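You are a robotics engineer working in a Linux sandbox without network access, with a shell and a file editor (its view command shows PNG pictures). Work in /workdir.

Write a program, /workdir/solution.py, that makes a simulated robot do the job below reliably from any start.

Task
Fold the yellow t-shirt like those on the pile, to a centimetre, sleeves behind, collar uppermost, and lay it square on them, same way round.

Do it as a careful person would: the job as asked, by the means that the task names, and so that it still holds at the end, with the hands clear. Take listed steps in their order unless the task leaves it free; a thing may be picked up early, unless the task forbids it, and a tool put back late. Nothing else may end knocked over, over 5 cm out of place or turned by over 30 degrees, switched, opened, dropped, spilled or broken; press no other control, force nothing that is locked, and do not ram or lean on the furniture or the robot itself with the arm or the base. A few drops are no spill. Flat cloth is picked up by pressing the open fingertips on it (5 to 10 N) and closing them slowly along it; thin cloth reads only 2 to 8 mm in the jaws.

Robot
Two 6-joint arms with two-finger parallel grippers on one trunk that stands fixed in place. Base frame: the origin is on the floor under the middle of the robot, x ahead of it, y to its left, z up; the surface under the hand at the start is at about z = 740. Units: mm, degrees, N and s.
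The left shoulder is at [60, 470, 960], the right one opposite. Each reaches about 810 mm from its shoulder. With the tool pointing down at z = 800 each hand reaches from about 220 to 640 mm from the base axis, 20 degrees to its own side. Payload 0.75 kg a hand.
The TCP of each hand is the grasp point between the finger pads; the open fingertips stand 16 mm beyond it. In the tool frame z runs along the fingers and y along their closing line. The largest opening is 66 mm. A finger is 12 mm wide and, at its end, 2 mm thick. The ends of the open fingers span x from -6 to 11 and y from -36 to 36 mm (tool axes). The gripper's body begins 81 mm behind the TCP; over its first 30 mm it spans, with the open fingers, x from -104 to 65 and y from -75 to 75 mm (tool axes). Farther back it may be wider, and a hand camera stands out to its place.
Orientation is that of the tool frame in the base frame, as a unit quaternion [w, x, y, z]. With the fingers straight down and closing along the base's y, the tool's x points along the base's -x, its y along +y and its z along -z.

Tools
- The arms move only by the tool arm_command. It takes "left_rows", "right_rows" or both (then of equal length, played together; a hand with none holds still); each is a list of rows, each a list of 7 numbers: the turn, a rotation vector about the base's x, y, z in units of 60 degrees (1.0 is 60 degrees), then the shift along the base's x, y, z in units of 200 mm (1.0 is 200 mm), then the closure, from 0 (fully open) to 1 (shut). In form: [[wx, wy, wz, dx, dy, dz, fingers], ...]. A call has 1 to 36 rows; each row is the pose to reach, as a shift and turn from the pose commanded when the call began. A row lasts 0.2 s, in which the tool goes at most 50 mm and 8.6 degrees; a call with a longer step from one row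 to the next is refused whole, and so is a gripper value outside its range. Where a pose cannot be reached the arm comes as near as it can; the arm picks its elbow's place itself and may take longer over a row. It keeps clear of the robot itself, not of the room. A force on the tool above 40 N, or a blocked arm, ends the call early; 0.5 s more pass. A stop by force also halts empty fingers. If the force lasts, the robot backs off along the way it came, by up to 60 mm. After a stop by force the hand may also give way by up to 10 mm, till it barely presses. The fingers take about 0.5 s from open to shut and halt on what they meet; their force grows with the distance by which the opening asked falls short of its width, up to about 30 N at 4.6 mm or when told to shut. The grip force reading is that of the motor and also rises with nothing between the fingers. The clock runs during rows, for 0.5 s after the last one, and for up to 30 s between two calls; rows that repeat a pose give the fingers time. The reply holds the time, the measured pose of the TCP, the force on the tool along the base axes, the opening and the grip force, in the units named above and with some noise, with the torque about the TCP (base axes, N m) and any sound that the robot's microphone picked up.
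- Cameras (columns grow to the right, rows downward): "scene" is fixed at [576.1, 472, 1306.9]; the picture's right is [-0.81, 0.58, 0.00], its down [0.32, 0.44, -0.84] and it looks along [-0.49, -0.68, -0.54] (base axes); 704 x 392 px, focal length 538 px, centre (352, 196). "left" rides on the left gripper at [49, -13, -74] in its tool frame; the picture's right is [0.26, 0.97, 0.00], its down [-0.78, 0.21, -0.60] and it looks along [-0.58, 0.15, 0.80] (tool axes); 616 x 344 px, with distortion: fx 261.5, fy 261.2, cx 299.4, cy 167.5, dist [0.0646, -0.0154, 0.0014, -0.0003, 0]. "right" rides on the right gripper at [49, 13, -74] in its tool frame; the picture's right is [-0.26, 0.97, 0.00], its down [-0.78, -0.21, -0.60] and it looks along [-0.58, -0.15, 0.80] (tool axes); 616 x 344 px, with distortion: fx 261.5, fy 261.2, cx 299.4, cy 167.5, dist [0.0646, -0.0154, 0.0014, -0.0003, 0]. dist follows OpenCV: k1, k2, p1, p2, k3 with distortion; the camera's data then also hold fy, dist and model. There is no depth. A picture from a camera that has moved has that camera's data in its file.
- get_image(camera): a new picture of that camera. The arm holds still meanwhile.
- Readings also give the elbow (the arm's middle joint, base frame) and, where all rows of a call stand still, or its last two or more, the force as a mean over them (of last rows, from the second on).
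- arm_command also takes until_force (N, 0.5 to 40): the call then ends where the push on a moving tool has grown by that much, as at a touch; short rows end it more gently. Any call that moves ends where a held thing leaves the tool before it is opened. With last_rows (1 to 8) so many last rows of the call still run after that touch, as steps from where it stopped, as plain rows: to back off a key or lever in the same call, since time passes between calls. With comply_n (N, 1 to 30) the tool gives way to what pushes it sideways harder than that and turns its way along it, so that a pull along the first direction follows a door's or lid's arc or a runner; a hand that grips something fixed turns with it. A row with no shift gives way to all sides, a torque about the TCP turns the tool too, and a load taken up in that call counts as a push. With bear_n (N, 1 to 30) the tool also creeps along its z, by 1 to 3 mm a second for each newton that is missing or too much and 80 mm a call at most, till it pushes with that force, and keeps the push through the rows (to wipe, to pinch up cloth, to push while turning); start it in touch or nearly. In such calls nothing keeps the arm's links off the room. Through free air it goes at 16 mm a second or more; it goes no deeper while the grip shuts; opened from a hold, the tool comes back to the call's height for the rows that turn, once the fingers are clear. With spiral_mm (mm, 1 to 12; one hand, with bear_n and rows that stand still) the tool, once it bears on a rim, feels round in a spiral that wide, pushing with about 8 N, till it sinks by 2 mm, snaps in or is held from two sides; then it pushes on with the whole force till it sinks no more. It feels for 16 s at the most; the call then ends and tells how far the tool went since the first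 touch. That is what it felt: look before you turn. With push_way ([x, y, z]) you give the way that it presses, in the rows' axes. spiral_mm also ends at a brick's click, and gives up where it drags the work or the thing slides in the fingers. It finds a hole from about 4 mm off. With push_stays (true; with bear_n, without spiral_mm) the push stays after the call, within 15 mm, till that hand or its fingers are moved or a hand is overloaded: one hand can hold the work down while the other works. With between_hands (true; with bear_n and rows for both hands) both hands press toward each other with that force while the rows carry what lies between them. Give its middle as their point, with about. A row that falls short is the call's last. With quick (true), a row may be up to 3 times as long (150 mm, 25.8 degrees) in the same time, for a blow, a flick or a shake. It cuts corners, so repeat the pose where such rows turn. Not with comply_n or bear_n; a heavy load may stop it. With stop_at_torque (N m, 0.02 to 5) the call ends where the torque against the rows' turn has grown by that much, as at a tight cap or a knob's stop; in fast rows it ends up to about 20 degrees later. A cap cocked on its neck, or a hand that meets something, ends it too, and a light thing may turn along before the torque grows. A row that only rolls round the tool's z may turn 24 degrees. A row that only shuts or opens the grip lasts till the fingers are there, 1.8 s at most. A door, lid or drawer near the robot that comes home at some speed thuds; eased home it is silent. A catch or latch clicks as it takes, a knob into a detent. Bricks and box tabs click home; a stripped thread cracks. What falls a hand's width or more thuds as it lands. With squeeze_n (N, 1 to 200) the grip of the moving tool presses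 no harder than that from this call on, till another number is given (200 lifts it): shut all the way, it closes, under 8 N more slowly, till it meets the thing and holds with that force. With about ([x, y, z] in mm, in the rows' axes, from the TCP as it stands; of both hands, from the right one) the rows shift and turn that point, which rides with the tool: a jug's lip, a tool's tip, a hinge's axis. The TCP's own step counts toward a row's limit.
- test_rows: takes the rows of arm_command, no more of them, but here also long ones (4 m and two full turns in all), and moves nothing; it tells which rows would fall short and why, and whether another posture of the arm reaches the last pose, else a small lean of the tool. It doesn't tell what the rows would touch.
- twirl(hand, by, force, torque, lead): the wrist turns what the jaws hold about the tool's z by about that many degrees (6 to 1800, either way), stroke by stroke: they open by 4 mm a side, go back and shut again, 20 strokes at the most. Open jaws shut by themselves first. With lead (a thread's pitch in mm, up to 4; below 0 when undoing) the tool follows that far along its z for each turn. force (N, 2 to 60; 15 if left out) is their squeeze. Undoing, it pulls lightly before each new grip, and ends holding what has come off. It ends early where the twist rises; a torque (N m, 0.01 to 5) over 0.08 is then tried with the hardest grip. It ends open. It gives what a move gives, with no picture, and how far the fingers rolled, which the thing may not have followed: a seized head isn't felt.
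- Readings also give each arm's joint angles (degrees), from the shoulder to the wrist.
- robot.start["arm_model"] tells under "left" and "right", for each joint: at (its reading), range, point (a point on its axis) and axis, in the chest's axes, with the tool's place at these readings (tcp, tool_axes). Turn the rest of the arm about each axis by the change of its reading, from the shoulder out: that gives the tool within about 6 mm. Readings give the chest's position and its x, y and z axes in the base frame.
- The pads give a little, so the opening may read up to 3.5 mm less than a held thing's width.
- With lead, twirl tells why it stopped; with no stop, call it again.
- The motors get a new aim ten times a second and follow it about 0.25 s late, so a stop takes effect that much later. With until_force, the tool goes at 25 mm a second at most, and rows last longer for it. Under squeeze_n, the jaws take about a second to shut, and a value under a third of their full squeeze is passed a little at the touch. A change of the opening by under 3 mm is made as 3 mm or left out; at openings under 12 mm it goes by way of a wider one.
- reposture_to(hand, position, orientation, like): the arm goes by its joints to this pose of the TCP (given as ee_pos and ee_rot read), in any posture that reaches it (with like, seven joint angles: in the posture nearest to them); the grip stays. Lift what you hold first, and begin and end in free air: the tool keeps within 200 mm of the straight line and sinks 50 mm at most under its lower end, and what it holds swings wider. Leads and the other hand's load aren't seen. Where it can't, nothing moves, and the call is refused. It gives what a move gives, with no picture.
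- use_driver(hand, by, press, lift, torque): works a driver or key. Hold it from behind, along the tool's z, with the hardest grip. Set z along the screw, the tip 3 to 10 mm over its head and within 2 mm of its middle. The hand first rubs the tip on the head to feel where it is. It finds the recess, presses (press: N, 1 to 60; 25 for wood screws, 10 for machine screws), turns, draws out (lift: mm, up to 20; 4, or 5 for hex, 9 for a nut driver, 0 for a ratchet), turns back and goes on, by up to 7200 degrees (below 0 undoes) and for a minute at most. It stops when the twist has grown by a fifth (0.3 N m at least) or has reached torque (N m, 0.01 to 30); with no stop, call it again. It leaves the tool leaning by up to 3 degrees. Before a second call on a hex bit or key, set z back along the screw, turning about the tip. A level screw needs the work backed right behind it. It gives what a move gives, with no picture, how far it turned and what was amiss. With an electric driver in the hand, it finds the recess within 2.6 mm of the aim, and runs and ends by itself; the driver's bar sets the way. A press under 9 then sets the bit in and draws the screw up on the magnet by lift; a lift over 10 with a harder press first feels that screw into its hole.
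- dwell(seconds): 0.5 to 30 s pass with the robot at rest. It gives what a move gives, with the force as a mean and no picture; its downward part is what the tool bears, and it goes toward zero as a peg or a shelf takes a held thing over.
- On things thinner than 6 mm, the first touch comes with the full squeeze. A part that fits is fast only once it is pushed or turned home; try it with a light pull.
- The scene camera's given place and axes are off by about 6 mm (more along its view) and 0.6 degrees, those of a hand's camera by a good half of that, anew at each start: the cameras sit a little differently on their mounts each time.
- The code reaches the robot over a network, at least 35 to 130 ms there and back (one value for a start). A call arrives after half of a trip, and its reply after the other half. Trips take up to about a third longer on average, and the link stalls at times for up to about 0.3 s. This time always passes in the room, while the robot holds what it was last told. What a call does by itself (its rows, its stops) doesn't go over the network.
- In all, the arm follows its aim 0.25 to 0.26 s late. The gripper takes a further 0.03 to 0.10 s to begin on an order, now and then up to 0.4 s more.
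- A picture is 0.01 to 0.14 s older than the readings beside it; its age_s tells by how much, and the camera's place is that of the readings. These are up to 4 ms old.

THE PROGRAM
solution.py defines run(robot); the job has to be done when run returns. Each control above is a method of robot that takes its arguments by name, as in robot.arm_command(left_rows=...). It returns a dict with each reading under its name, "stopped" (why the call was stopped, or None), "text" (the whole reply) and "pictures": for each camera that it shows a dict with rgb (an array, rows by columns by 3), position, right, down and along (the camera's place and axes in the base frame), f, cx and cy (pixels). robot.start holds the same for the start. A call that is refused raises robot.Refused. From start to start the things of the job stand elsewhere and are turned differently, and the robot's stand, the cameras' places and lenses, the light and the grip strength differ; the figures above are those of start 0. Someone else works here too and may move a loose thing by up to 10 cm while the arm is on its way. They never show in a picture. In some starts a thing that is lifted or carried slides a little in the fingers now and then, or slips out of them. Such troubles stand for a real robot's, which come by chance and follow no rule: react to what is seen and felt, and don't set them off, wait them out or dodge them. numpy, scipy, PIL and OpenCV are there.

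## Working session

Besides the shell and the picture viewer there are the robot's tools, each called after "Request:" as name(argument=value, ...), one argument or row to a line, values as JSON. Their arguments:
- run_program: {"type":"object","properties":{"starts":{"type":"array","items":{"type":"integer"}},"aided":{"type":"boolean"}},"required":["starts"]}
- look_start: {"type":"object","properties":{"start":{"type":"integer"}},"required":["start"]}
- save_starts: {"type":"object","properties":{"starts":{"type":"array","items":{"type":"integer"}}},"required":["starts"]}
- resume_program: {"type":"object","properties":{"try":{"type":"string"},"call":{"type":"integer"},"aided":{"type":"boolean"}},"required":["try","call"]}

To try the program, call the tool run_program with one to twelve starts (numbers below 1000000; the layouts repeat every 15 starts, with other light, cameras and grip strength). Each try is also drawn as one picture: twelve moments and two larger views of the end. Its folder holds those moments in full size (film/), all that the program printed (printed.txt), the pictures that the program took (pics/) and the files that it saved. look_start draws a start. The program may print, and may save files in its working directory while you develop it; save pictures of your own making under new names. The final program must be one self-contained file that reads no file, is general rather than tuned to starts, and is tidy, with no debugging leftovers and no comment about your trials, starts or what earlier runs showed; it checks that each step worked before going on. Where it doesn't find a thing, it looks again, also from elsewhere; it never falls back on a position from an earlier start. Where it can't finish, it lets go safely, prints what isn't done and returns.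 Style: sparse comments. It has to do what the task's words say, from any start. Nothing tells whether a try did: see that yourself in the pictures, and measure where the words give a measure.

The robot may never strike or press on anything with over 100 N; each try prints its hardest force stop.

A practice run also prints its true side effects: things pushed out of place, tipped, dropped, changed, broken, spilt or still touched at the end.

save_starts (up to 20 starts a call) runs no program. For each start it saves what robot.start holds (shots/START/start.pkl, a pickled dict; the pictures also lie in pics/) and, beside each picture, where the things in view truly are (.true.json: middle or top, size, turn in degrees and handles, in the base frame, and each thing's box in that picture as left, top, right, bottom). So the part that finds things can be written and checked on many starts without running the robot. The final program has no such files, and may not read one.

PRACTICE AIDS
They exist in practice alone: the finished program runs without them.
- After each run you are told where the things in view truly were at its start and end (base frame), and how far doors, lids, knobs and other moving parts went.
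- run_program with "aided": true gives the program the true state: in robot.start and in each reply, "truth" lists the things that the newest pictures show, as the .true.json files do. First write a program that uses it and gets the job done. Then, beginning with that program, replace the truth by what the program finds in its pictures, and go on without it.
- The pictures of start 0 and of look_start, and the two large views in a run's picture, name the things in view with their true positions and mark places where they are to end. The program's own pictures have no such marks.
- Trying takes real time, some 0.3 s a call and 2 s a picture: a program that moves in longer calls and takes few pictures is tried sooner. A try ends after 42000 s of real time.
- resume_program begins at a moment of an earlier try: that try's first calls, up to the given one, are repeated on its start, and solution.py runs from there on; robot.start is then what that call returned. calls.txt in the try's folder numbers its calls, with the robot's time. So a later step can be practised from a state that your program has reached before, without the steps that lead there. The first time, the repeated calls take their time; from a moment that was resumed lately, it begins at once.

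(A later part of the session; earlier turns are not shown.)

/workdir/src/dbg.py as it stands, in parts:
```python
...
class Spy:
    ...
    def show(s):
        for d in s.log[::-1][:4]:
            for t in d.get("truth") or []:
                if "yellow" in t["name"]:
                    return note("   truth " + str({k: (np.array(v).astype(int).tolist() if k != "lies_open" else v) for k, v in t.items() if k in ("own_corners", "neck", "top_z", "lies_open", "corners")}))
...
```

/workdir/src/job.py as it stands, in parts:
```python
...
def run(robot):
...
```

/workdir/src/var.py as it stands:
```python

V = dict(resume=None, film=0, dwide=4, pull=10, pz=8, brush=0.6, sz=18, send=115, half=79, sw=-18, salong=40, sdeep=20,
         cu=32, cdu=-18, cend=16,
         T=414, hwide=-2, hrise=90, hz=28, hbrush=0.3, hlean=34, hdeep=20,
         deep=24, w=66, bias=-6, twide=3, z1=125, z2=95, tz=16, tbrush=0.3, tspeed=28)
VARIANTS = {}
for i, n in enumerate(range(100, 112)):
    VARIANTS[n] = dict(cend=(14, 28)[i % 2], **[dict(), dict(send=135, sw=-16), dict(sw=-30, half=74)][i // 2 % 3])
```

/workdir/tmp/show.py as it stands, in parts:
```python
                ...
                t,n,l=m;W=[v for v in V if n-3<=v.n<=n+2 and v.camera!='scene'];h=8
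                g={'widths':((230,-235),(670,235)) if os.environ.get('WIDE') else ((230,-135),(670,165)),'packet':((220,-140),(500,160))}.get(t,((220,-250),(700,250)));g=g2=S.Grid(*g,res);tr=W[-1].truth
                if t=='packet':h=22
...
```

Request:
run_program(
  starts=[100,101,102,103,104,105,106,107,108,109,110,111],
  aided=true,
)

```text
start 100: the program ran to its end; ended at 362 s after 199 calls; force stops 0; side effects: none; picture: runs/025_start100/film.png
truly, at the start (base frame, mm): small yellow t-shirt middle [425.0, -96.0, 763.0], its own corners (two of the hem, then the upper outer ends) [[334.0, -102.0, 742.0], [394.0, -171.0, 755.0], [466.0, -192.0, 751.0], [406.0, 9.0, 741.0]], the middle of its top edge [525.0, -146.0, 754.0], 24% lying open; folded small t-shirt middle [504.0, -377.0, 791.0], turned -88.0 degrees; folded small t-shirt middle [505.0, -371.0, 770.0], turned -87.0 degrees; folded small t-shirt middle [500.0, -379.0, 750.0], turned -90.0 degrees
truly, at the end (base frame, mm): small yellow t-shirt middle [480.0, -386.0, 816.0], its own corners (two of the hem, then the upper outer ends) [[505.0, -355.0, 812.0], [507.0, -414.0, 824.0], [566.0, -394.0, 809.0], [526.0, -435.0, 834.0]], the middle of its top edge [600.0, -410.0, 809.0], 28% lying open; folded small t-shirt middle [500.0, -374.0, 791.0], turned -87.0 degrees; folded small t-shirt middle [500.0, -369.0, 770.0], turned -85.0 degrees; folded small t-shirt middle [494.0, -371.0, 750.0], turned -88.0 degrees
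stacked 212 by 158 mm, 11 mm off the pile's middle

start 101: the program ran to its end; ended at 327 s after 175 calls; force stops 0; side effects: none; picture: runs/025_start101/film.png
truly, at the start (base frame, mm): small yellow t-shirt middle [390.0, 34.0, 763.0], its own corners (two of the hem, then the upper outer ends) [[299.0, 42.0, 742.0], [348.0, -35.0, 755.0], [416.0, -67.0, 751.0], [387.0, 141.0, 741.0]], the middle of its top edge [482.0, -31.0, 754.0], 24% lying open; folded small t-shirt middle [472.0, -287.0, 791.0], turned -59.0 degrees; folded small t-shirt middle [468.0, -286.0, 770.0], turned -58.0 degrees; folded small t-shirt middle [467.0, -292.0, 750.0], turned -61.0 degrees
truly, at the end (base frame, mm): small yellow t-shirt middle [471.0, -291.0, 814.0], its own corners (two of the hem, then the upper outer ends) [[506.0, -232.0, 817.0], [538.0, -362.0, 813.0], [505.0, -241.0, 817.0], [521.0, -311.0, 822.0]], the middle of its top edge [580.0, -254.0, 795.0], 32% lying open; folded small t-shirt middle [478.0, -283.0, 791.0], turned -66.0 degrees; folded small t-shirt middle [480.0, -281.0, 770.0], turned -67.0 degrees; folded small t-shirt middle [477.0, -282.0, 750.0], turned -68.0 degrees
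stacked 195 by 177 mm, 6 mm off the pile's middle

start 102: the program ran to its end; ended at 345 s after 193 calls; force stops 0; side effects: none; picture: runs/025_start102/film.png
truly, at the start (base frame, mm): small yellow t-shirt middle [314.0, -13.0, 763.0], its own corners (two of the hem, then the upper outer ends) [[234.0, -56.0, 742.0], [318.0, -94.0, 755.0], [392.0, -82.0, 751.0], [252.0, 75.0, 741.0]], the middle of its top edge [426.0, -15.0, 754.0], 24% lying open; folded small t-shirt middle [366.0, -243.0, 791.0], turned -87.0 degrees; folded small t-shirt middle [367.0, -236.0, 770.0], turned -86.0 degrees; folded small t-shirt middle [362.0, -244.0, 750.0], turned -89.0 degrees
truly, at the end (base frame, mm): small yellow t-shirt middle [358.0, -244.0, 813.0], its own corners (two of the hem, then the upper outer ends) [[404.0, -134.0, 788.0], [378.0, -297.0, 806.0], [436.0, -252.0, 813.0], [436.0, -191.0, 803.0]], the middle of its top edge [465.0, -221.0, 793.0], 35% lying open; folded small t-shirt middle [360.0, -241.0, 791.0], turned -72.0 degrees; folded small t-shirt middle [361.0, -236.0, 770.0], turned -71.0 degrees; folded small t-shirt middle [357.0, -239.0, 750.0], turned -74.0 degrees
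comb: the shirt doesn't lie flat
stacked 200 by 183 mm, 4 mm off the pile's middle

start 103: the program ran to its end; ended at 286 s after 154 calls; force stops 0; side effects: none; picture: runs/025_start103/film.png
truly, at the start (base frame, mm): small yellow t-shirt middle [367.0, -86.0, 763.0], its own corners (two of the hem, then the upper outer ends) [[276.0, -89.0, 742.0], [334.0, -160.0, 755.0], [406.0, -183.0, 751.0], [352.0, 20.0, 741.0]], the middle of its top edge [467.0, -139.0, 754.0], 24% lying open; folded small t-shirt middle [457.0, -324.0, 791.0], turned -121.0 degrees; folded small t-shirt middle [455.0, -320.0, 770.0], turned -120.0 degrees; folded small t-shirt middle [446.0, -320.0, 750.0], turned -123.0 degrees
truly, at the end (base frame, mm): small yellow t-shirt middle [460.0, 22.0, 749.0], its own corners (two of the hem, then the upper outer ends) [[609.0, 32.0, 756.0], [598.0, 15.0, 772.0], [393.0, 65.0, 760.0], [393.0, -24.0, 746.0]], the middle of its top edge [292.0, 14.0, 743.0], 48% lying open; folded small t-shirt middle [472.0, -312.0, 791.0], turned -116.0 degrees; folded small t-shirt middle [471.0, -308.0, 770.0], turned -115.0 degrees; folded small t-shirt middle [468.0, -317.0, 750.0], turned -117.0 degrees
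fold_half: the right hand caught no cloth
fold_half: the right hand caught no cloth
Not done: fold_half failed

start 104: the program ran to its end; ended at 304 s after 167 calls; force stops 0; side effects: none; picture: runs/025_start104/film.png
truly, at the start (base frame, mm): small yellow t-shirt middle [343.0, -44.0, 763.0], its own corners (two of the hem, then the upper outer ends) [[254.0, -27.0, 742.0], [295.0, -109.0, 755.0], [359.0, -147.0, 751.0], [352.0, 63.0, 741.0]], the middle of its top edge [428.0, -118.0, 754.0], 24% lying open; folded small t-shirt middle [353.0, -411.0, 791.0], turned -90.0 degrees; folded small t-shirt middle [354.0, -406.0, 770.0], turned -89.0 degrees; folded small t-shirt middle [349.0, -412.0, 750.0], turned -92.0 degrees
truly, at the end (base frame, mm): small yellow t-shirt middle [349.0, -403.0, 813.0], its own corners (two of the hem, then the upper outer ends) [[415.0, -336.0, 805.0], [379.0, -490.0, 801.0], [436.0, -442.0, 803.0], [407.0, -421.0, 803.0]], the middle of its top edge [454.0, -401.0, 800.0], 34% lying open; folded small t-shirt middle [351.0, -396.0, 791.0], turned -92.0 degrees; folded small t-shirt middle [352.0, -392.0, 770.0], turned -91.0 degrees; folded small t-shirt middle [349.0, -392.0, 750.0], turned -92.0 degrees
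stacked 189 by 188 mm, 4 mm off the pile's middle

start 105: the program ran to its end; ended at 346 s after 191 calls; force stops 1, the hardest at 40 N; side effects: none; picture: runs/025_start105/film.png
truly, at the start (base frame, mm): small yellow t-shirt middle [336.0, 7.0, 763.0], its own corners (two of the hem, then the upper outer ends) [[245.0, 19.0, 742.0], [291.0, -60.0, 755.0], [357.0, -94.0, 751.0], [338.0, 114.0, 741.0]], the middle of its top edge [425.0, -61.0, 754.0], 24% lying open; folded small t-shirt middle [333.0, -369.0, 791.0], turned -93.0 degrees; folded small t-shirt middle [334.0, -365.0, 770.0], turned -92.0 degrees; folded small t-shirt middle [328.0, -370.0, 750.0], turned -94.0 degrees
truly, at the end (base frame, mm): small yellow t-shirt middle [342.0, -392.0, 808.0], its own corners (two of the hem, then the upper outer ends) [[390.0, -309.0, 807.0], [365.0, -469.0, 770.0], [431.0, -456.0, 785.0], [425.0, -374.0, 809.0]], the middle of its top edge [436.0, -379.0, 781.0], 35% lying open; folded small t-shirt middle [329.0, -376.0, 791.0], turned -85.0 degrees; folded small t-shirt middle [330.0, -371.0, 770.0], turned -84.0 degrees; folded small t-shirt middle [329.0, -370.0, 750.0], turned -86.0 degrees
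push: the force on the tool passed its limit at 40 N
stacked 188 by 182 mm, 9 mm off the pile's middle

start 106: the program ran to its end; ended at 385 s after 203 calls; force stops 0; side effects: none; picture: runs/025_start106/film.png
truly, at the start (base frame, mm): small yellow t-shirt middle [391.0, 152.0, 763.0], its own corners (two of the hem, then the upper outer ends) [[305.0, 124.0, 742.0], [381.0, 72.0, 755.0], [456.0, 70.0, 751.0], [347.0, 250.0, 741.0]], the middle of its top edge [501.0, 129.0, 754.0], 24% lying open; folded small t-shirt middle [544.0, -160.0, 791.0], turned -78.0 degrees; folded small t-shirt middle [544.0, -151.0, 770.0], turned -77.0 degrees; folded small t-shirt middle [540.0, -159.0, 750.0], turned -80.0 degrees
truly, at the end (base frame, mm): small yellow t-shirt middle [574.0, -142.0, 809.0], its own corners (two of the hem, then the upper outer ends) [[589.0, -38.0, 750.0], [587.0, -183.0, 810.0], [648.0, -138.0, 814.0], [621.0, -44.0, 754.0]], the middle of its top edge [676.0, -154.0, 801.0], 34% lying open; folded small t-shirt middle [571.0, -151.0, 791.0], turned -70.0 degrees; folded small t-shirt middle [570.0, -149.0, 770.0], turned -67.0 degrees; folded small t-shirt middle [561.0, -153.0, 750.0], turned -67.0 degrees
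turn_sleeves: the left hand caught no cloth
stacked 187 by 195 mm, 4 mm off the pile's middle

start 107: the program ran to its end; ended at 365 s after 192 calls; force stops 0; side effects: none; picture: runs/025_start107/film.png
truly, at the start (base frame, mm): small yellow t-shirt middle [317.0, 79.0, 763.0], its own corners (two of the hem, then the upper outer ends) [[234.0, 42.0, 742.0], [315.0, -1.0, 755.0], [390.0, 4.0, 751.0], [263.0, 172.0, 741.0]], the middle of its top edge [429.0, 68.0, 754.0], 24% lying open; folded small t-shirt middle [425.0, -164.0, 791.0], turned -88.0 degrees; folded small t-shirt middle [426.0, -157.0, 770.0], turned -87.0 degrees; folded small t-shirt middle [421.0, -165.0, 750.0], turned -90.0 degrees
truly, at the end (base frame, mm): small yellow t-shirt middle [426.0, -169.0, 812.0], its own corners (two of the hem, then the upper outer ends) [[441.0, -84.0, 809.0], [483.0, -264.0, 801.0], [483.0, -116.0, 805.0], [482.0, -182.0, 816.0]], the middle of its top edge [526.0, -129.0, 784.0], 33% lying open; folded small t-shirt middle [426.0, -170.0, 791.0], turned -74.0 degrees; folded small t-shirt middle [422.0, -168.0, 770.0], turned -73.0 degrees; folded small t-shirt middle [418.0, -172.0, 750.0], turned -76.0 degrees
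draw_out: the right hand caught no cloth
stacked 194 by 183 mm, 2 mm off the pile's middle

start 108: the program ran to its end; ended at 386 s after 212 calls; force stops 1, the hardest at 48 N; side effects: none; picture: runs/025_start108/film.png
truly, at the start (base frame, mm): small yellow t-shirt middle [419.0, 7.0, 763.0], its own corners (two of the hem, then the upper outer ends) [[330.0, 26.0, 742.0], [369.0, -56.0, 755.0], [433.0, -96.0, 751.0], [430.0, 114.0, 741.0]], the middle of its top edge [503.0, -68.0, 754.0], 24% lying open; folded small t-shirt middle [420.0, -316.0, 791.0], turned -106.0 degrees; folded small t-shirt middle [420.0, -312.0, 770.0], turned -105.0 degrees; folded small t-shirt middle [412.0, -316.0, 750.0], turned -107.0 degrees
truly, at the end (base frame, mm): small yellow t-shirt middle [394.0, -319.0, 812.0], its own corners (two of the hem, then the upper outer ends) [[450.0, -282.0, 814.0], [430.0, -367.0, 813.0], [441.0, -291.0, 816.0], [422.0, -359.0, 820.0]], the middle of its top edge [512.0, -345.0, 802.0], 32% lying open; folded small t-shirt middle [419.0, -302.0, 791.0], turned -98.0 degrees; folded small t-shirt middle [422.0, -304.0, 770.0], turned -95.0 degrees; folded small t-shirt middle [415.0, -302.0, 750.0], turned -96.0 degrees
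turn_sleeves: the left hand caught no cloth
stacked 201 by 174 mm, 3 mm off the pile's middle
push: the force on the tool passed its limit at 48 N

start 109: the program ran to its end; ended at 255 s after 150 calls; force stops 1, the hardest at 54 N; side effects: none; picture: runs/025_start109/film.png
truly, at the start (base frame, mm): small yellow t-shirt middle [433.0, -40.0, 763.0], its own corners (two of the hem, then the upper outer ends) [[350.0, -76.0, 742.0], [430.0, -120.0, 755.0], [505.0, -115.0, 751.0], [379.0, 53.0, 741.0]], the middle of its top edge [545.0, -51.0, 754.0], 24% lying open; folded small t-shirt middle [380.0, -417.0, 791.0], turned -84.0 degrees; folded small t-shirt middle [381.0, -408.0, 770.0], turned -83.0 degrees; folded small t-shirt middle [376.0, -415.0, 750.0], turned -86.0 degrees
truly, at the end (base frame, mm): small yellow t-shirt middle [461.0, 36.0, 750.0], its own corners (two of the hem, then the upper outer ends) [[602.0, 52.0, 760.0], [585.0, 58.0, 757.0], [381.0, 31.0, 770.0], [416.0, -16.0, 752.0]], the middle of its top edge [299.0, 23.0, 742.0], 46% lying open; shallow washing basket middle [720.0, 395.0, 767.0], turned -84.0 degrees
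fold_half: the right hand caught no cloth
fold_half: the left hand caught no cloth
Not done: fold_half failed
Not done: the force on the tool passed its limit at 54 N

start 110: the program ran to its end; ended at 308 s after 173 calls; force stops 0; side effects: none; picture: runs/025_start110/film.png
truly, at the start (base frame, mm): small yellow t-shirt middle [381.0, -4.0, 763.0], its own corners (two of the hem, then the upper outer ends) [[290.0, -11.0, 742.0], [351.0, -79.0, 755.0], [423.0, -99.0, 751.0], [361.0, 101.0, 741.0]], the middle of its top edge [482.0, -53.0, 754.0], 24% lying open; folded small t-shirt middle [326.0, -330.0, 791.0], turned -77.0 degrees; folded small t-shirt middle [325.0, -321.0, 770.0], turned -76.0 degrees; folded small t-shirt middle [321.0, -329.0, 750.0], turned -79.0 degrees
truly, at the end (base frame, mm): small yellow t-shirt middle [340.0, -329.0, 814.0], its own corners (two of the hem, then the upper outer ends) [[375.0, -226.0, 802.0], [372.0, -369.0, 822.0], [393.0, -311.0, 814.0], [419.0, -318.0, 806.0]], the middle of its top edge [446.0, -320.0, 783.0], 32% lying open; folded small t-shirt middle [338.0, -327.0, 791.0], turned -74.0 degrees; folded small t-shirt middle [339.0, -322.0, 770.0], turned -74.0 degrees; folded small t-shirt middle [337.0, -323.0, 750.0], turned -75.0 degrees
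stacked 193 by 178 mm, 1 mm off the pile's middle

start 111: the program ran to its end; ended at 325 s after 175 calls; force stops 0; side effects: none; picture: runs/025_start111/film.png
truly, at the start (base frame, mm): small yellow t-shirt middle [433.0, 173.0, 763.0], its own corners (two of the hem, then the upper outer ends) [[346.0, 148.0, 742.0], [419.0, 94.0, 755.0], [494.0, 89.0, 751.0], [392.0, 272.0, 741.0]], the middle of its top edge [542.0, 146.0, 754.0], 24% lying open; folded small t-shirt middle [506.0, -248.0, 791.0], turned -62.0 degrees; folded small t-shirt middle [503.0, -245.0, 770.0], turned -61.0 degrees; folded small t-shirt middle [501.0, -251.0, 750.0], turned -64.0 degrees
truly, at the end (base frame, mm): small yellow t-shirt middle [515.0, -244.0, 811.0], its own corners (two of the hem, then the upper outer ends) [[528.0, -154.0, 806.0], [611.0, -313.0, 796.0], [581.0, -210.0, 802.0], [590.0, -244.0, 810.0]], the middle of its top edge [594.0, -169.0, 787.0], 34% lying open; folded small t-shirt middle [514.0, -244.0, 791.0], turned -54.0 degrees; folded small t-shirt middle [514.0, -248.0, 770.0], turned -55.0 degrees; folded small t-shirt middle [511.0, -249.0, 750.0], turned -55.0 degrees
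stacked 191 by 187 mm, 3 mm off the pile's middle
```

```bash
cd /workdir; for n in 100 101 102 104 105 106 107 108 110 111; do echo "$n $(head -1 runs/025_start$n/notes.txt) $(grep -E '^STACK' runs/025_start$n/notes.txt)"; grep -E '^TRUE' runs/025_start$n/notes.txt; done; python tmp/show.py 5 0.8 STACK $(cd runs; ls -d 025_start{100,101,102,104,105,106,107,108,110,111})
```

```text
100 {'cend': 14} STACK [-6. -9.] 212 158 [ 469. -210.] 23.8
TRUE slab z 791 corners [[100, -63], [98, 42], [-104, 73], [-112, -85]] own [[6, 19], [4, -40], [65, -24], [22, -62]] neck [97, -42] top 843
101 {'cend': 28} STACK [-1. -6.] 195 177 [ 445. -218.] 24.8
TRUE slab z 791 corners [[94, -96], [98, 72], [-95, 90], [-101, -87]] own [[46, 35], [22, -96], [42, 28], [28, -43]] neck [105, -15] top 837
102 {'cend': 14, 'send': 135, 'sw': -16} STACK [-1.  4.] 200 183 [ 362. -243.] 17.5
TRUE slab z 791 corners [[96, -93], [91, 101], [-78, 88], [-109, -83]] own [[75, 88], [0, -59], [69, -34], [88, 24]] neck [106, -13] top 840
104 {'cend': 14, 'sw': -30, 'half': 74} STACK [ 2. -3.] 189 188 [ 342. -266.] 17.7
TRUE slab z 791 corners [[86, -116], [75, 94], [-90, 82], [-97, -82]] own [[62, 63], [32, -93], [88, -41], [57, -22]] neck [103, -1] top 837
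105 {'cend': 28, 'sw': -30, 'half': 74} STACK [ 7. -5.] 188 182 [ 334. -255.] 12.8
TRUE slab z 791 corners [[95, -122], [98, 93], [-76, 79], [-87, -95]] own [[67, 60], [27, -97], [93, -89], [95, -8]] neck [106, -14] top 835
106 {'cend': 14} STACK [1. 3.] 187 195 [ 548. -159.] 37.0
TRUE slab z 791 corners [[50, -104], [92, 121], [-64, 106], [-103, -82]] own [[53, 98], [5, -39], [77, -16], [85, 87]] neck [96, -39] top 842
107 {'cend': 28} STACK [2. 1.] 194 183 [ 445. -230.] 25.3
TRUE slab z 791 corners [[112, -85], [89, 95], [-95, 83], [-85, -90]] own [[37, 79], [30, -107], [69, 37], [50, -27]] neck [108, 13] top 834
108 {'cend': 14, 'send': 135, 'sw': -16} STACK [ 1. -3.] 201 174 [ 382. -226.] 17.2
TRUE slab z 791 corners [[94, -95], [75, 65], [-110, 69], [-101, -113]] own [[27, 24], [20, -64], [19, 13], [12, -57]] neck [98, -27] top 837
110 {'cend': 14, 'sw': -30, 'half': 74} STACK [0. 1.] 193 178 [ 350. -218.] 12.6
TRUE slab z 791 corners [[111, -83], [92, 88], [-81, 87], [-104, -79]] own [[63, 85], [21, -51], [58, 0], [80, -14]] neck [106, -23] top 837
111 {'cend': 28, 'sw': -30, 'half': 74} STACK [ 2. -2.] 191 187 [ 497. -201.] 31.8
TRUE slab z 791 corners [[81, -107], [115, 74], [-86, 77], [-97, -84]] own [[64, 63], [38, -113], [74, -12], [61, -45]] neck [109, 12] top 834
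```

View /workdir/tmp/a.png

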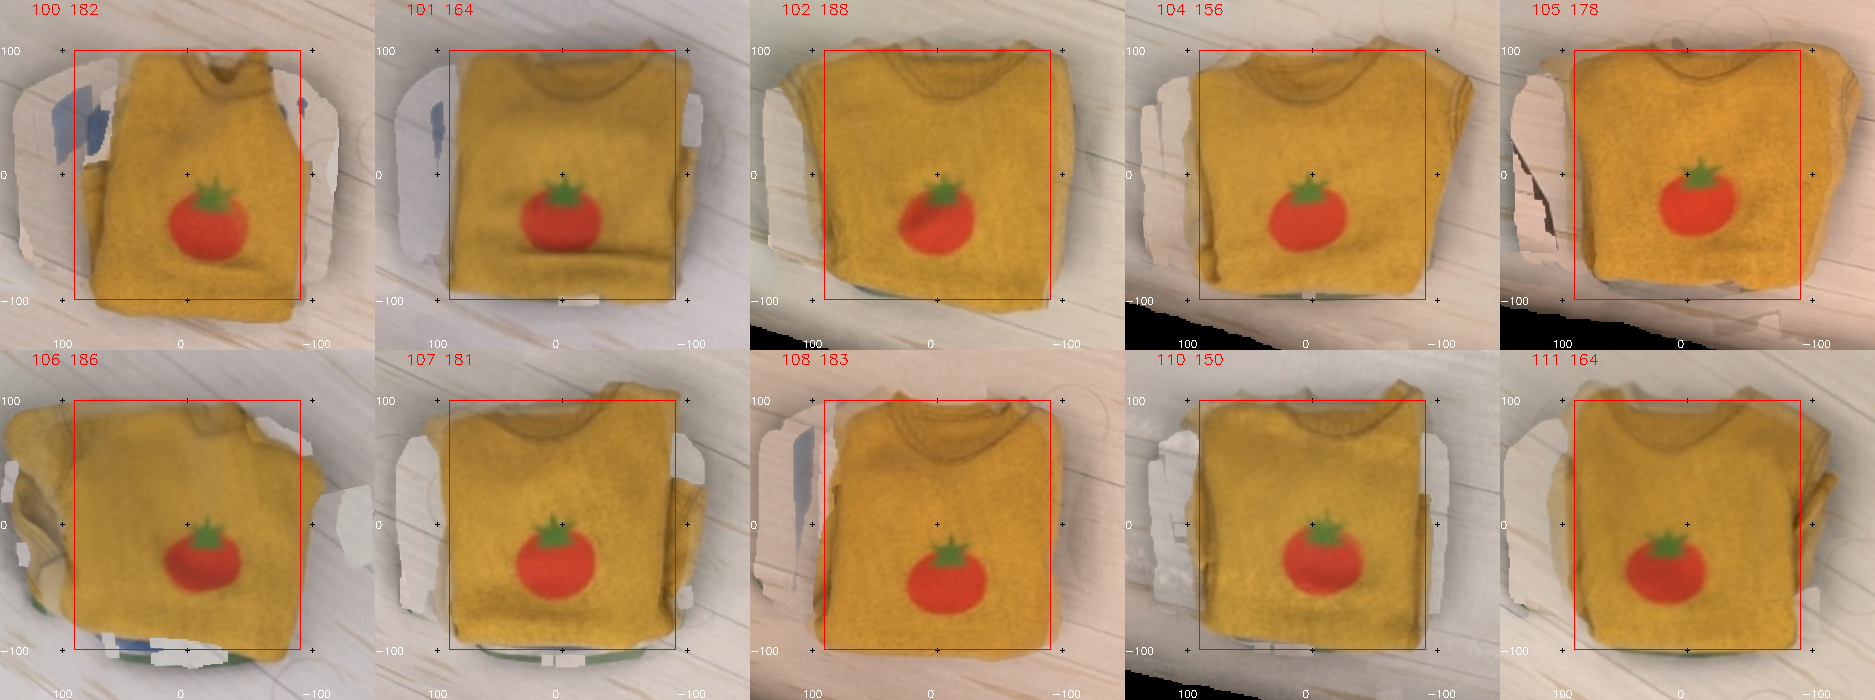

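```bash
cd /workdir && ls -l --time-style=+%H:%M runs/025_start*/notes.txt runs/024_start88/notes.txt | awk '{print $6,$7}' | tr '\n' ' '; python tmp/show.py 12 1.6 flat-1 $(cd runs; ls -d 025_*) ; python - <<'EOF'
import subprocess,cv2,numpy as np,glob,os
R=sorted(os.path.basename(p) for p in glob.glob('/workdir/runs/025_*'))
subprocess.run(['python','tmp/show.py','6','1.0','widths-1']+R);a=cv2.imread('tmp/a.png')
cv2.imwrite('tmp/c.png',a)
subprocess.run(['python','tmp/show.py','6','1.0','packet0']+R);b=cv2.imread('tmp/a.png')
cv2.imwrite('tmp/c.png',np.vstack([a,b[:,:a.shape[1]]]))
EOF
```

```text
07:39 runs/024_start88/notes.txt 08:39 runs/025_start100/notes.txt 08:36 runs/025_start101/notes.txt 08:38 runs/025_start102/notes.txt 08:28 runs/025_start103/notes.txt 08:36 runs/025_start104/notes.txt 08:40 runs/025_start105/notes.txt 08:42 runs/025_start106/notes.txt 08:38 runs/025_start107/notes.txt 08:43 runs/025_start108/notes.txt 08:25 runs/025_start109/notes.txt 08:35 runs/025_start110/notes.txt 08:33 runs/025_start111/notes.txt 
```

View /workdir/tmp/c.png

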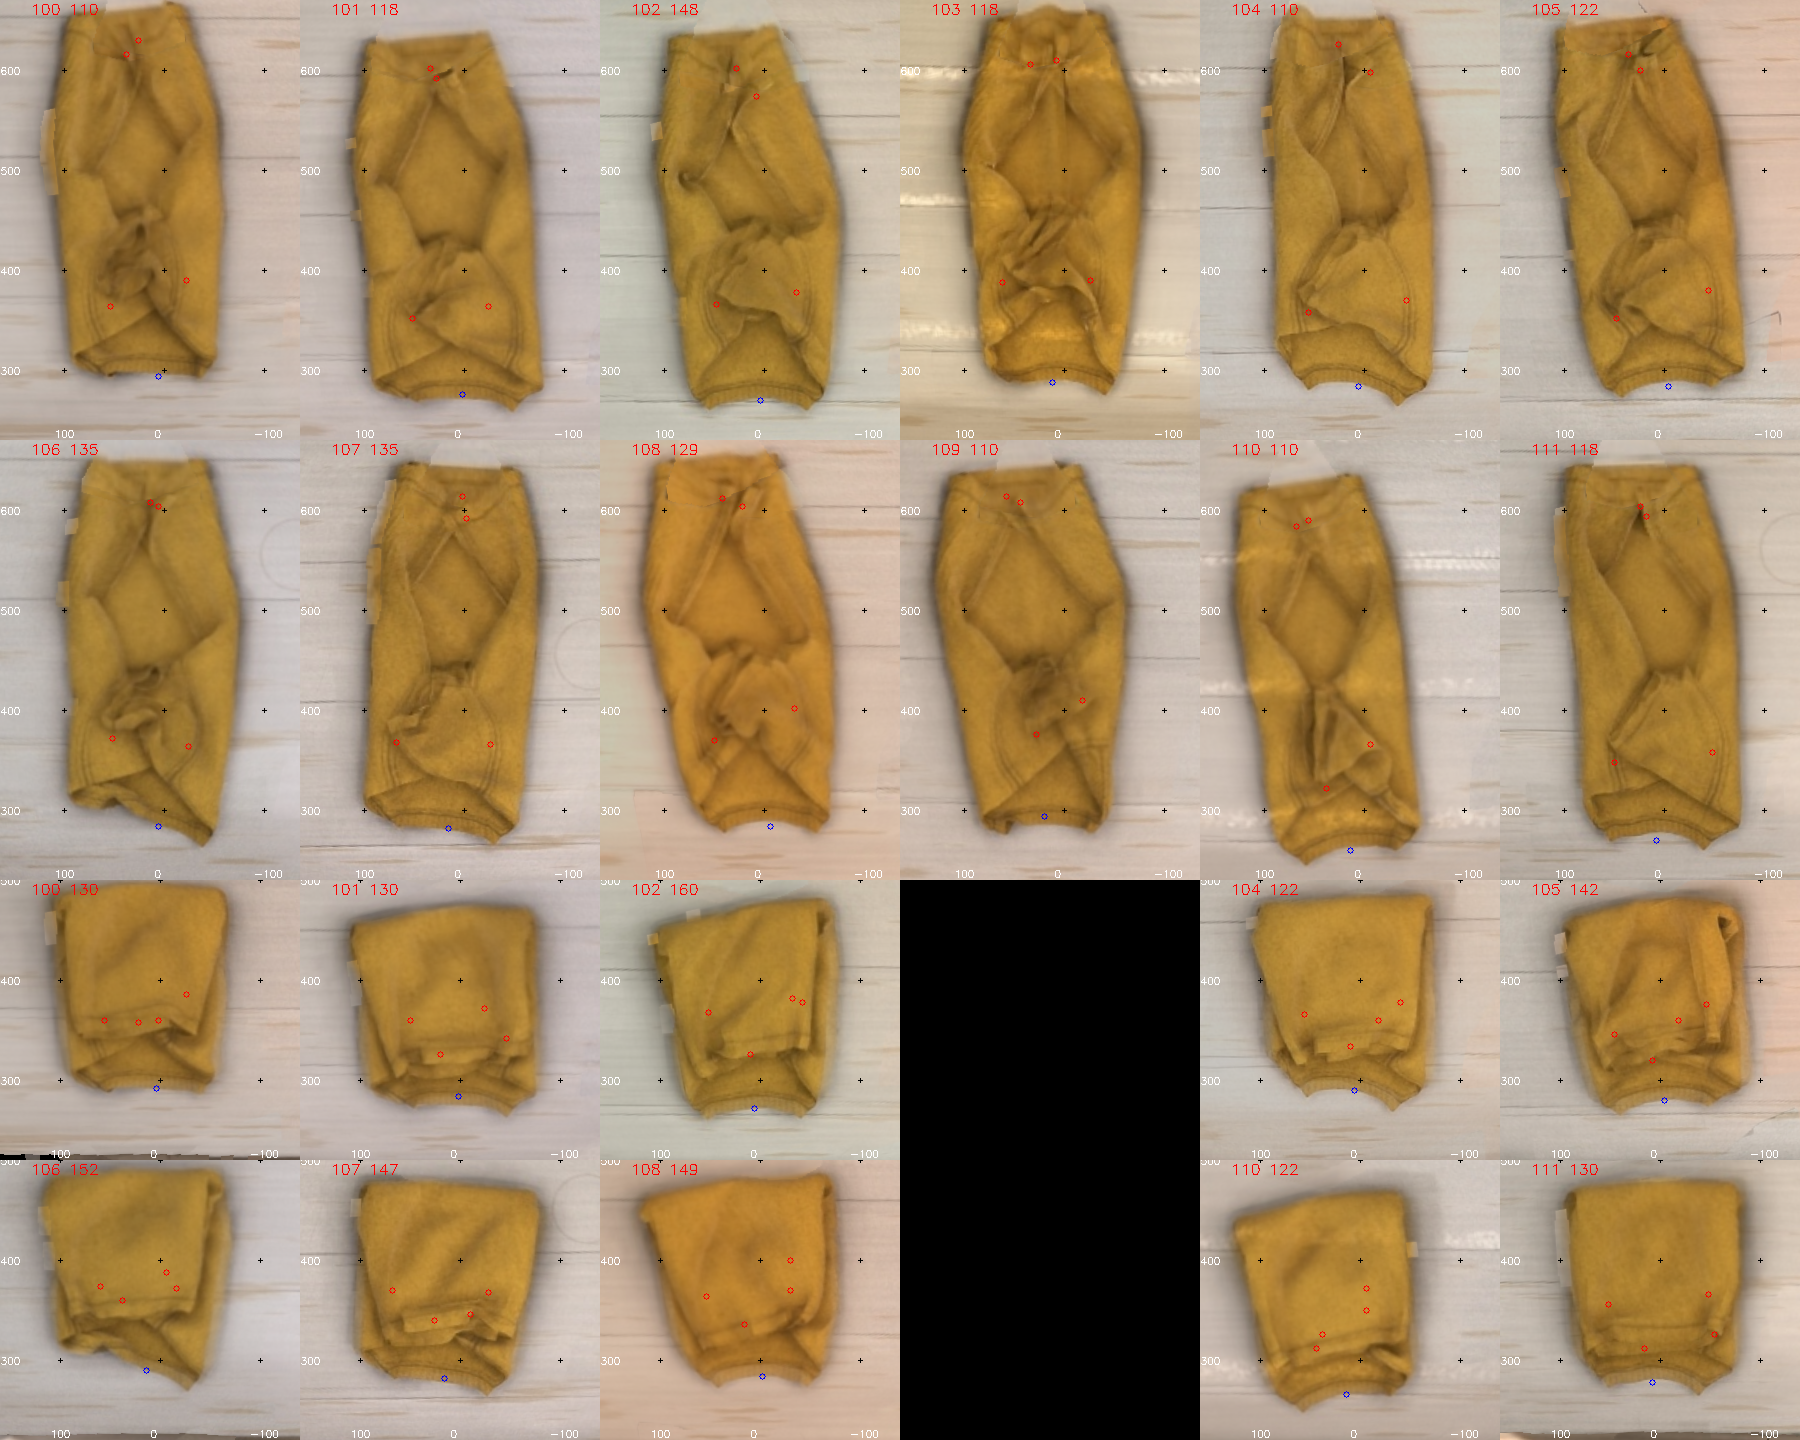

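```bash
cd /workdir && cat old/src019/var.py; sed -n '/def fetch_pile/,/def return_pile/p;/def fold_side/,/def fold_half/p' old/src019/job.py; grep -n COLLAR_X old/src019/job.py | head -2; for n in 75 76 77 79 81 85 88; do grep -B1 -A2 -E '^STACK' runs/019_start$n/notes.txt | grep -E 'STACK|pile' | tr '\n' ' '; grep -E '^   pile' runs/019_start$n/notes.txt | tail -8 | head -0; echo; done
```

```text
V = dict(cgap=(42, 46), cturn=(0, 0), shake=0, dwide=4, pull=10, redraw=0, minrise=33, brush=0.6, du=0, fold=84, narrow=112, hemu=35, hemw=80, roll=30,
         T=414, hwide=0, hrise=90, hbrush=0.8, deep=24, w=66, bias=8, high=120, tbrush=0.3)
VARIANTS = {
    75: {},
    76: dict(du=-10, narrow=94),
    77: dict(du=6, fold=82, hbrush=0.4),
    78: dict(du=-18, fold=86, narrow=94, redraw=1),
    79: dict(shake=1, du=-8, fold=81, high=105),
    81: dict(hemu=60, hemw=76, w=74),
    82: dict(cgap=(40, 62), cturn=(0, 25), du=-18, fold=82, hwide=-6),
    84: dict(redraw=1, du=0, hemu=25, tbrush=0.8),
    85: dict(du=-10, narrow=94, roll=18, deep=19),
    87: dict(pull=0, du=0, fold=80, hemw=76, hrise=120),
    88: dict(pull=20, du=-5, brush=1.0, hbrush=1.2, high=140),
    99: dict(shake=1, du=6, brush=0.2, hrise=70),
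}
    def fetch_pile(self):
        """Slides the pile to where both hands can draw the folded shirt onto it."""
        G, length, _ = self.packet()
        corner, centre = complex(*G((-length / 2, -66))), complex(*G.origin)
        shoulder = complex(*self.arms["left"].shoulder[:2])

        def miss(place, angle):
            gap = np.real((corner - place) / spin(angle)) - HALF[0]
            aside = np.imag((centre - place) / spin(angle))
            ends = [place + spin(angle) * p for p in (-100 + 66j, -100 - 66j, 75 + 66j)]
            faults = (2 * (58 - gap), gap - 110, abs(aside) - 85, 3 * (abs(angle - G.angle - 12) - 22),
                      3 * (230 - np.minimum(np.real(ends[0]), np.real(ends[1]))),
                      2 * (np.maximum(abs(ends[0] - shoulder), abs(ends[2] - shoulder)) - 700))
            return sum(np.maximum(fault, 0) for fault in faults)
        left = self.shift_pile(miss)
        note("TRANSFER", left)  #D
        if left > 60:
            raise Trouble("the pile can't be brought into reach of both hands")

    def return_pile(self):
3:COLLAR_X = 262.0
81:        self.frame = self.place = Frame((COLLAR_X, y), 0)
STACK [7. 2.] 157 177 [ 352. -211.] 27.8    pile [(329, -221, 27), (347, -211, 28), (343, -213, 26)] 
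STACK [ 7. -3.] 166 168 [ 361. -172.] 38.4    pile [(340, -182, 39), (360, -178, 43), (360, -176, 43)] 
STACK [6. 1.] 161 180 [ 371. -197.] 35.2    pile [(356, -210, 34), (373, -203, 35), (371, -205, 32)] 
STACK [5. 1.] 171 158 [ 334. -149.] 4.1    pile [(347, -142, 5), (356, -218, 9)] 
STACK [ 9. -1.] 170 192 [ 359. -206.] 34.5    pile [(335, -218, 34), (353, -212, 35), (353, -211, 34)] 
STACK [ 11. -10.] 170 185 [ 361. -163.] 20.2    pile [(338, -169, 20), (360, -158, 21), (358, -158, 20)] 
STACK [4. 0.] 176 184 [ 353. -188.] 35.9    pile [(354, -178, 37), (354, -185, 37), (352, -188, 34)] 
```

```bash
cd /workdir && for n in $(seq 100 111); do f=runs/025_start$n/notes.txt; echo "$n $(head -1 $f) $(grep -E '^flat' $f | tail -1) $(grep -E '^sleeve' $f | tr '\n' ' ')"; echo "    $(grep -E '^widths' $f | tail -1 | tr -s ' ') $(grep -E '^centre' $f | tr '\n' ' ' | sed 's/centre//g' | tr -s ' ') $(grep -E '^packet' $f | head -1 | grep -o 'L [0-9]* W [0-9]*')"; done; grep -h -B3 -A1 STOPPED runs/025_start{105,108,109}/notes.txt | cut -c1-220
```

```text
100 {'cend': 14} flat [268.   7.] 2.5 4.0 sleeve [136. 167.  23.] -18 sleeve [126. 141.  46.] -21 
    widths [80. 79.5 80.5 82. 74.5 62. ] [64. 70.5 77.5 78. 73.5 60. ]  [25. -1.] 2.4 [-1. 3.] -0.3 [1. 7.] -1.1  L 202 W 153
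101 {'cend': 28} flat [243.   8.] 1.3 6.1 sleeve [136. 169.  26.] -18 sleeve [121. 171.  24.] -19 
    widths [82. 80.5 77.5 80.5 77. 64. ] [83. 83.5 86.5 86. 79.5 64. ]  [19. -6.] 3.8 [2. 4.] -0.5 [ 0. -5.] 0.8  L 197 W 168
102 {'cend': 14, 'send': 135, 'sw': -16} flat [249.   4.] 3.5 3.2 sleeve [149. 154.  26.] -16 sleeve [126. 159.  37.] -6 
    widths [65.5 64.5 73. 76.5 71. 58. ] [74.5 82. 91.5 89. 71. 58. ]  [15. 4.] 1.0 [ 1. -3.] 0.7 [-0. -2.] 0.4  L 201 W 155
103 {'cend': 28, 'send': 135, 'sw': -16} flat [261.   6.] 1.1 4.6 sleeve [132. 169.  23.] -16 sleeve [126. 159.  38.] -10 
    widths [71.5 70. 78. 83.5 76. 60.5] [68. 77.5 85. 86. 77.5 61. ]  [18. -1.] 0.6 [4. 3.] -0.4 [-1. -1.] 0.1  
104 {'cend': 14, 'sw': -30, 'half': 74} flat [248.  12.] 0.5 5.8 sleeve [152. 159.  27.] -30 sleeve [122. 147.  45.] -20 
    widths [71. 70.5 68. 65.5 68. 59.5] [80.5 83. 83.5 82. 71.5 60. ]  [29. -4.] 2.2 [3. 3.] -0.2 [ 0. -2.] 0.2  L 191 W 158
105 {'cend': 28, 'sw': -30, 'half': 74} flat [257.  -4.] 4.0 6.2 sleeve [137. 159.  28.] -30 sleeve [120. 165.  34.] -20 
    widths [70.5 72.5 72. 68. 70. 62. ] [82.5 81. 87. 81. 75. 58.5]  [26. 2.] 3.2 [-4. -2.] 0.9 [ 0. -2.] 0.3  L 198 W 156
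106 {'cend': 14} flat [259.  15.] -0.5 6.9 sleeve [127. 150.  24.] -18 sleeve [127. 169.  39.] -8 
    widths [67.5 67. 68.5 74. 69.5 61. ] [84. 88.5 91. 91.5 74. 60.5]  [23. 6.] -0.0 [4. 6.] -0.9 [3. 5.] -1.0  L 193 W 162
107 {'cend': 28} flat [254.   8.] 2.2 4.3 sleeve [139. 168.  25.] -18 sleeve [121. 161.  31.] -18 
    widths [78. 77. 79.5 74. 75.5 64. ] [75. 75.5 80.5 81.5 74.5 62. ]  [21. 11.] -4.4 [-1. 1.] -0.4 [0. 1.] -0.2  L 202 W 163
108 {'cend': 14, 'send': 135, 'sw': -16} flat [263.   6.] 1.9 6.4 sleeve [139. 161.  24.] -16 sleeve [128. 155.  37.] -13 
    widths [71.5 77.5 82. 89. 79. 63. ] [67.5 79.5 88. 86.5 72. 62. ]  [ 18. -10.] 6.2 [1. 1.] -0.0 [-0. -1.] 0.2  L 195 W 162
109 {'cend': 28, 'send': 135, 'sw': -16} flat [251.  12.] 2.7 5.1 sleeve [132. 165.  26.] -16 sleeve [109. 169.  39.] -6 
    widths [64. 71. 78. 83. 81.5 66.5] [62.5 75. 90. 97. 83.5 67. ]  [25. 3.] 2.3 [2. 4.] -0.3 [2. 2.] -0.3  
110 {'cend': 14, 'sw': -30, 'half': 74} flat [238.  10.] 4.0 4.0 sleeve [146. 159.  32.] -30 sleeve [121. 149.  44.] -26 
    widths [73.5 72. 75.5 77.5 75.5 64. ] [69.5 69. 73.5 73.5 72. 61. ]  [17. 1.] 3.7 [ 1. -1.] 0.3 [-0. 2.] -0.1  L 198 W 151
111 {'cend': 28, 'sw': -30, 'half': 74} flat [255.  15.] -0.5 6.0 sleeve [144. 163.  28.] -30 sleeve [114. 166.  35.] -20 
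    widths [71.5 68. 66. 66. 71.5 68. ] [82.5 84.5 88. 88. 80.5 66. ]  [14. -8.] 4.2 [ 1. -1.] -0.1 [ 0. -1.] 0.3  L 192 W 159
[147] t=267.9 r=8 rows=11 | l [ 332  379 1037] F[ 5 -2  2] o66.0 | r [ 321 -492  862] F[ 0 -1  2] o0.0
[148] t=269.2 r=3 rows=3 | r [ 326 -482  749] F[ 1 -1  2] o0.0
[149] t=271.3 r=5 rows=15 | r [ 327 -471  747] F[0 1 0] o0.0
   STOPPED stopped in row 8 (right hand): the force on the tool passed its limit at 40 N (the readings are from after the stop); the commanded pose is now the measured one
[150] t=273.5 r=5 rows=7 | l [ 332  378 1036] F[-3  1  0] o32.9 | r [ 328 -472  892] F[ 0  0 -3] o32.9
--
[194] t=354.5 r=6 rows=10 | l [ 320  381 1045] F[3 0 2] o32.8 | r [ 259 -256  860] F[1 0 4] o0.0
[195] t=355.7 r=2 rows=3 | r [ 274 -253  745] F[0 0 2] o0.0
[196] t=357.9 r=15 rows=8 | r [ 302 -259  743] F[-6 -3  6] o0.0
   STOPPED stopped in row 8 (right hand): the force on the tool passed its limit at 48 N (the readings are from after the stop); the commanded pose is now the measured one
[197] t=360.1 r=38 rows=7 | l [ 320  381 1047] F[-4  2 -4] o32.8 | r [ 306 -264  892] F[ 0  0 -4] o33.1
--
[149] t=253.9 r=3 rows=4 | l [600  76 876] F[ 2 -1 -4] o33.0 | r [643  62 932] F[-12  -9   0] o33.0
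SHIFTED -22
[150] t=255.0 r=5 rows=13 | l [586  91 898] F[-8  5 -2] o33.0 | r [620  29 843] F[ 3  3 -3] o33.0
   STOPPED stopped in row 3 (right hand): the force on the tool passed its limit at 54 N (the readings are from after the stop); the commanded pose is now the measured one
```

```bash
cd /workdir && python tmp/show.py 6 1.7 hem0,flat-1 $(cd runs; ls -d 025_*)
```

```text
(no output)
```

View /workdir/tmp/a.png

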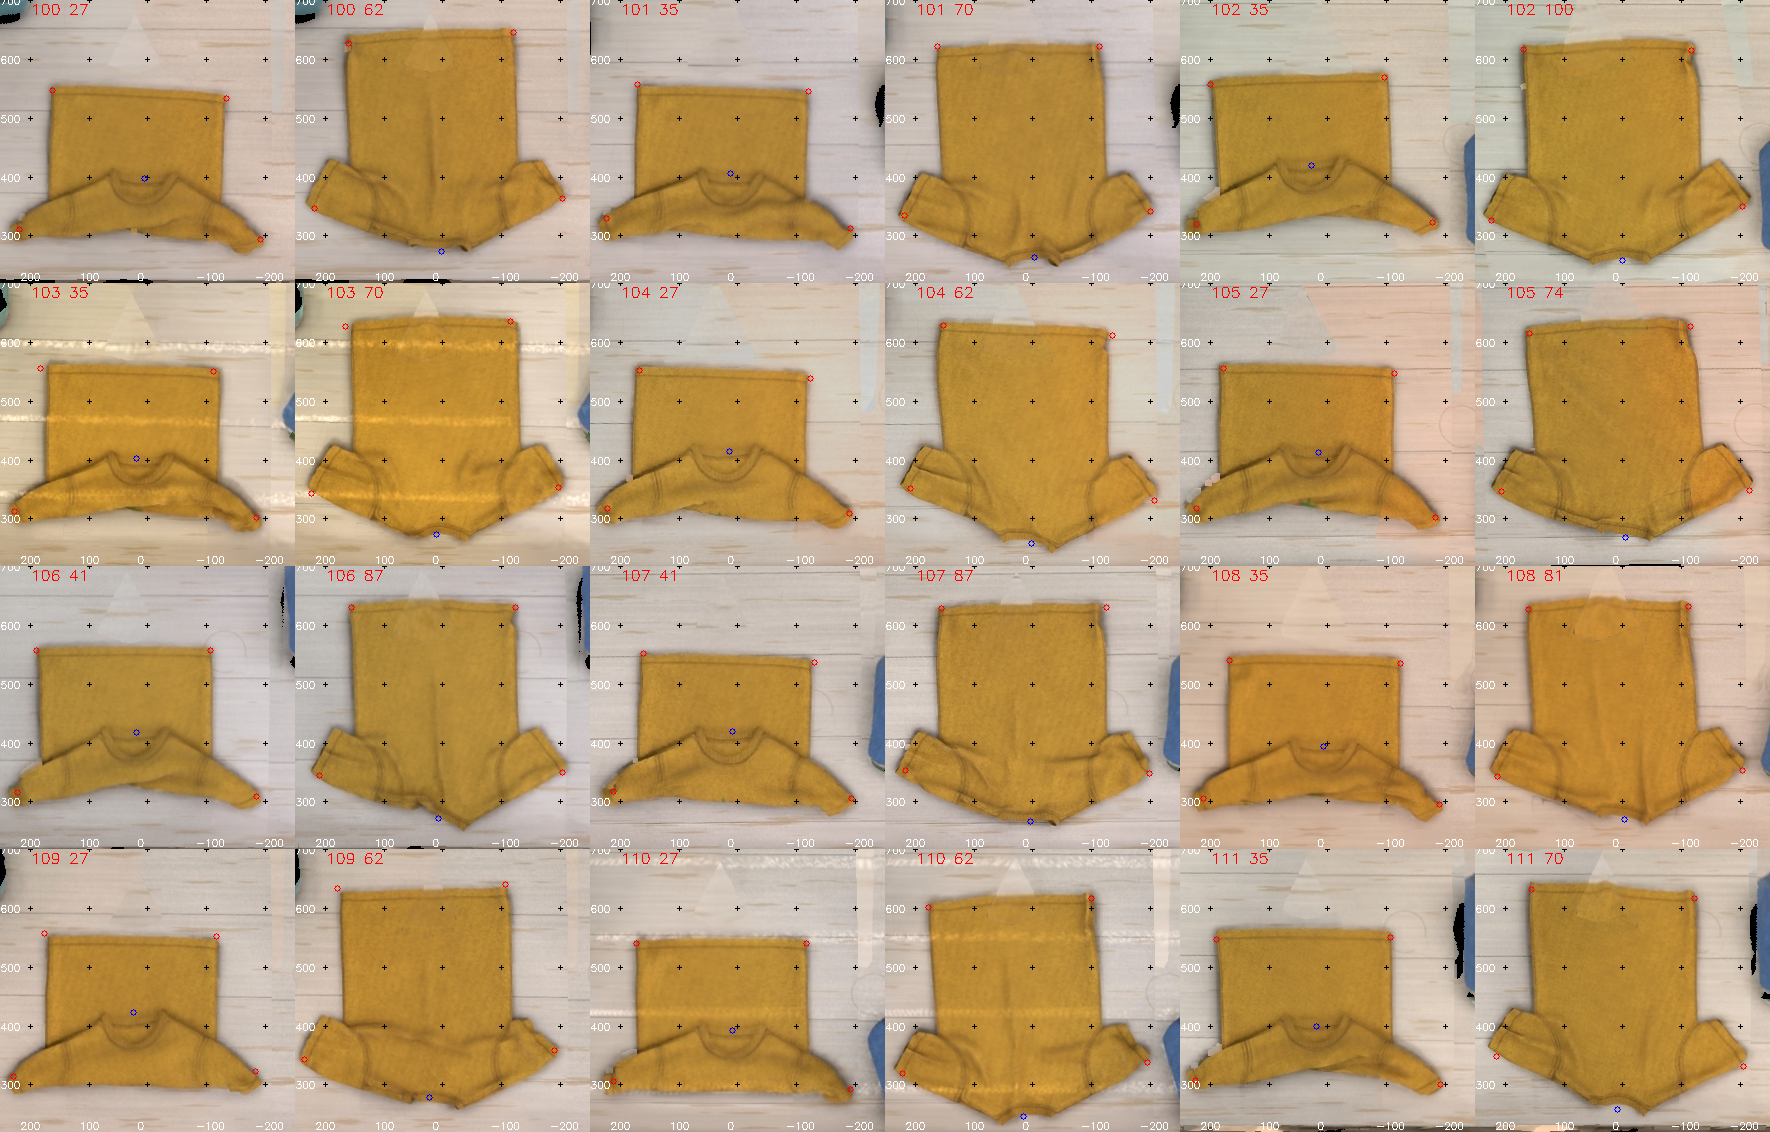

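```bash
cd /workdir && sed -i "s/g=g2=S.Grid(\*g,res);/g=((220,-240),(440,250)) if os.environ.get('TOP') else g;g=g2=S.Grid(*g,res);/" tmp/show.py && TOP=1 python tmp/show.py 3 0.85 flat-1 025_start{100,101,104,106,107,110} 019_start{75,76,77,79,81,85}; grep -h '^flat' runs/019_*/notes.txt | tr '\n' ';'; sed -n '/def comb/,/def check_flat/p' old/src019/job.py
```

```text
flat [246. -26.] 2.6 6.3;flat [259. -26.] 3.2 5.3;flat [209.  -6.] -4.5 7.0;flat [264. -29.] 5.0 5.8;flat [266. -23.] 3.6 6.3;flat [262. -26.] 0.3 4.1;flat [270. -29.] 4.4 4.6;flat [258. -72.] 11.5 14.7;flat [245. -41.] 5.2 6.7;flat [264. -24.] 3.9 5.4;flat [247.  -7.] 0.4 5.7;flat [252. -59.] 0.7 4.1;flat [251. -26.] 4.5 3.9;flat [267. -14.] 1.1 2.6;flat [260. -63.] 8.6 5.7;flat [273. -44.] 6.2 4.1;flat [257. -28.] 2.6 4.5;    def comb(self):
        """One hand holds the hem down while the other strokes the shoulders over toward the robot."""
        rig, E = self.rig, self.body()
        hold, start, back = E((-35, max(0, 8 - E.origin[1]))), E((-200, 0)), -E.axes[0]
        end = E((max(-400, 255 - E.origin[0]), 0))
        R = self.arms["left"].reachable(at(hold, 0), tool(E.angle - 70, 28), 14)
        travel(rig, {"left": (at(hold, 110), R, 1), "right": (at(start - [0, 180], 200), tool(E.angle, -5), 0)})
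        rig.follow({"left": [(at(hold, z),) for z in (40, 10, -3, -3)]})
        rig.follow({"right": [(at(start - 20 * back, 100),), (at(start - 20 * back, 30),), (at(start + 20 * back, 30),)]}, 30)
        rig.take_up_error(["right"])
        rig.trim["right"][2] = np.clip(TABLE + 30 - rig.tip("right")[2], -10, 10)
        rig.follow({"right": [(at(start - 10 * back, 30),), (at(start, 5),), (at(end, 5),), (at(end + 8 * back, 50),),
                              (at(end, 130),)]}, 22)
        rig.forget_error()
        rig.follow({"left": [(at(hold, 40),), (at(hold + [0, 40], 150),)], "right": [(None,), (at(end - [0, 100], 200),)]})
        self.look_at_shirt()
        self.check_flat()

    def check_flat(self):
```

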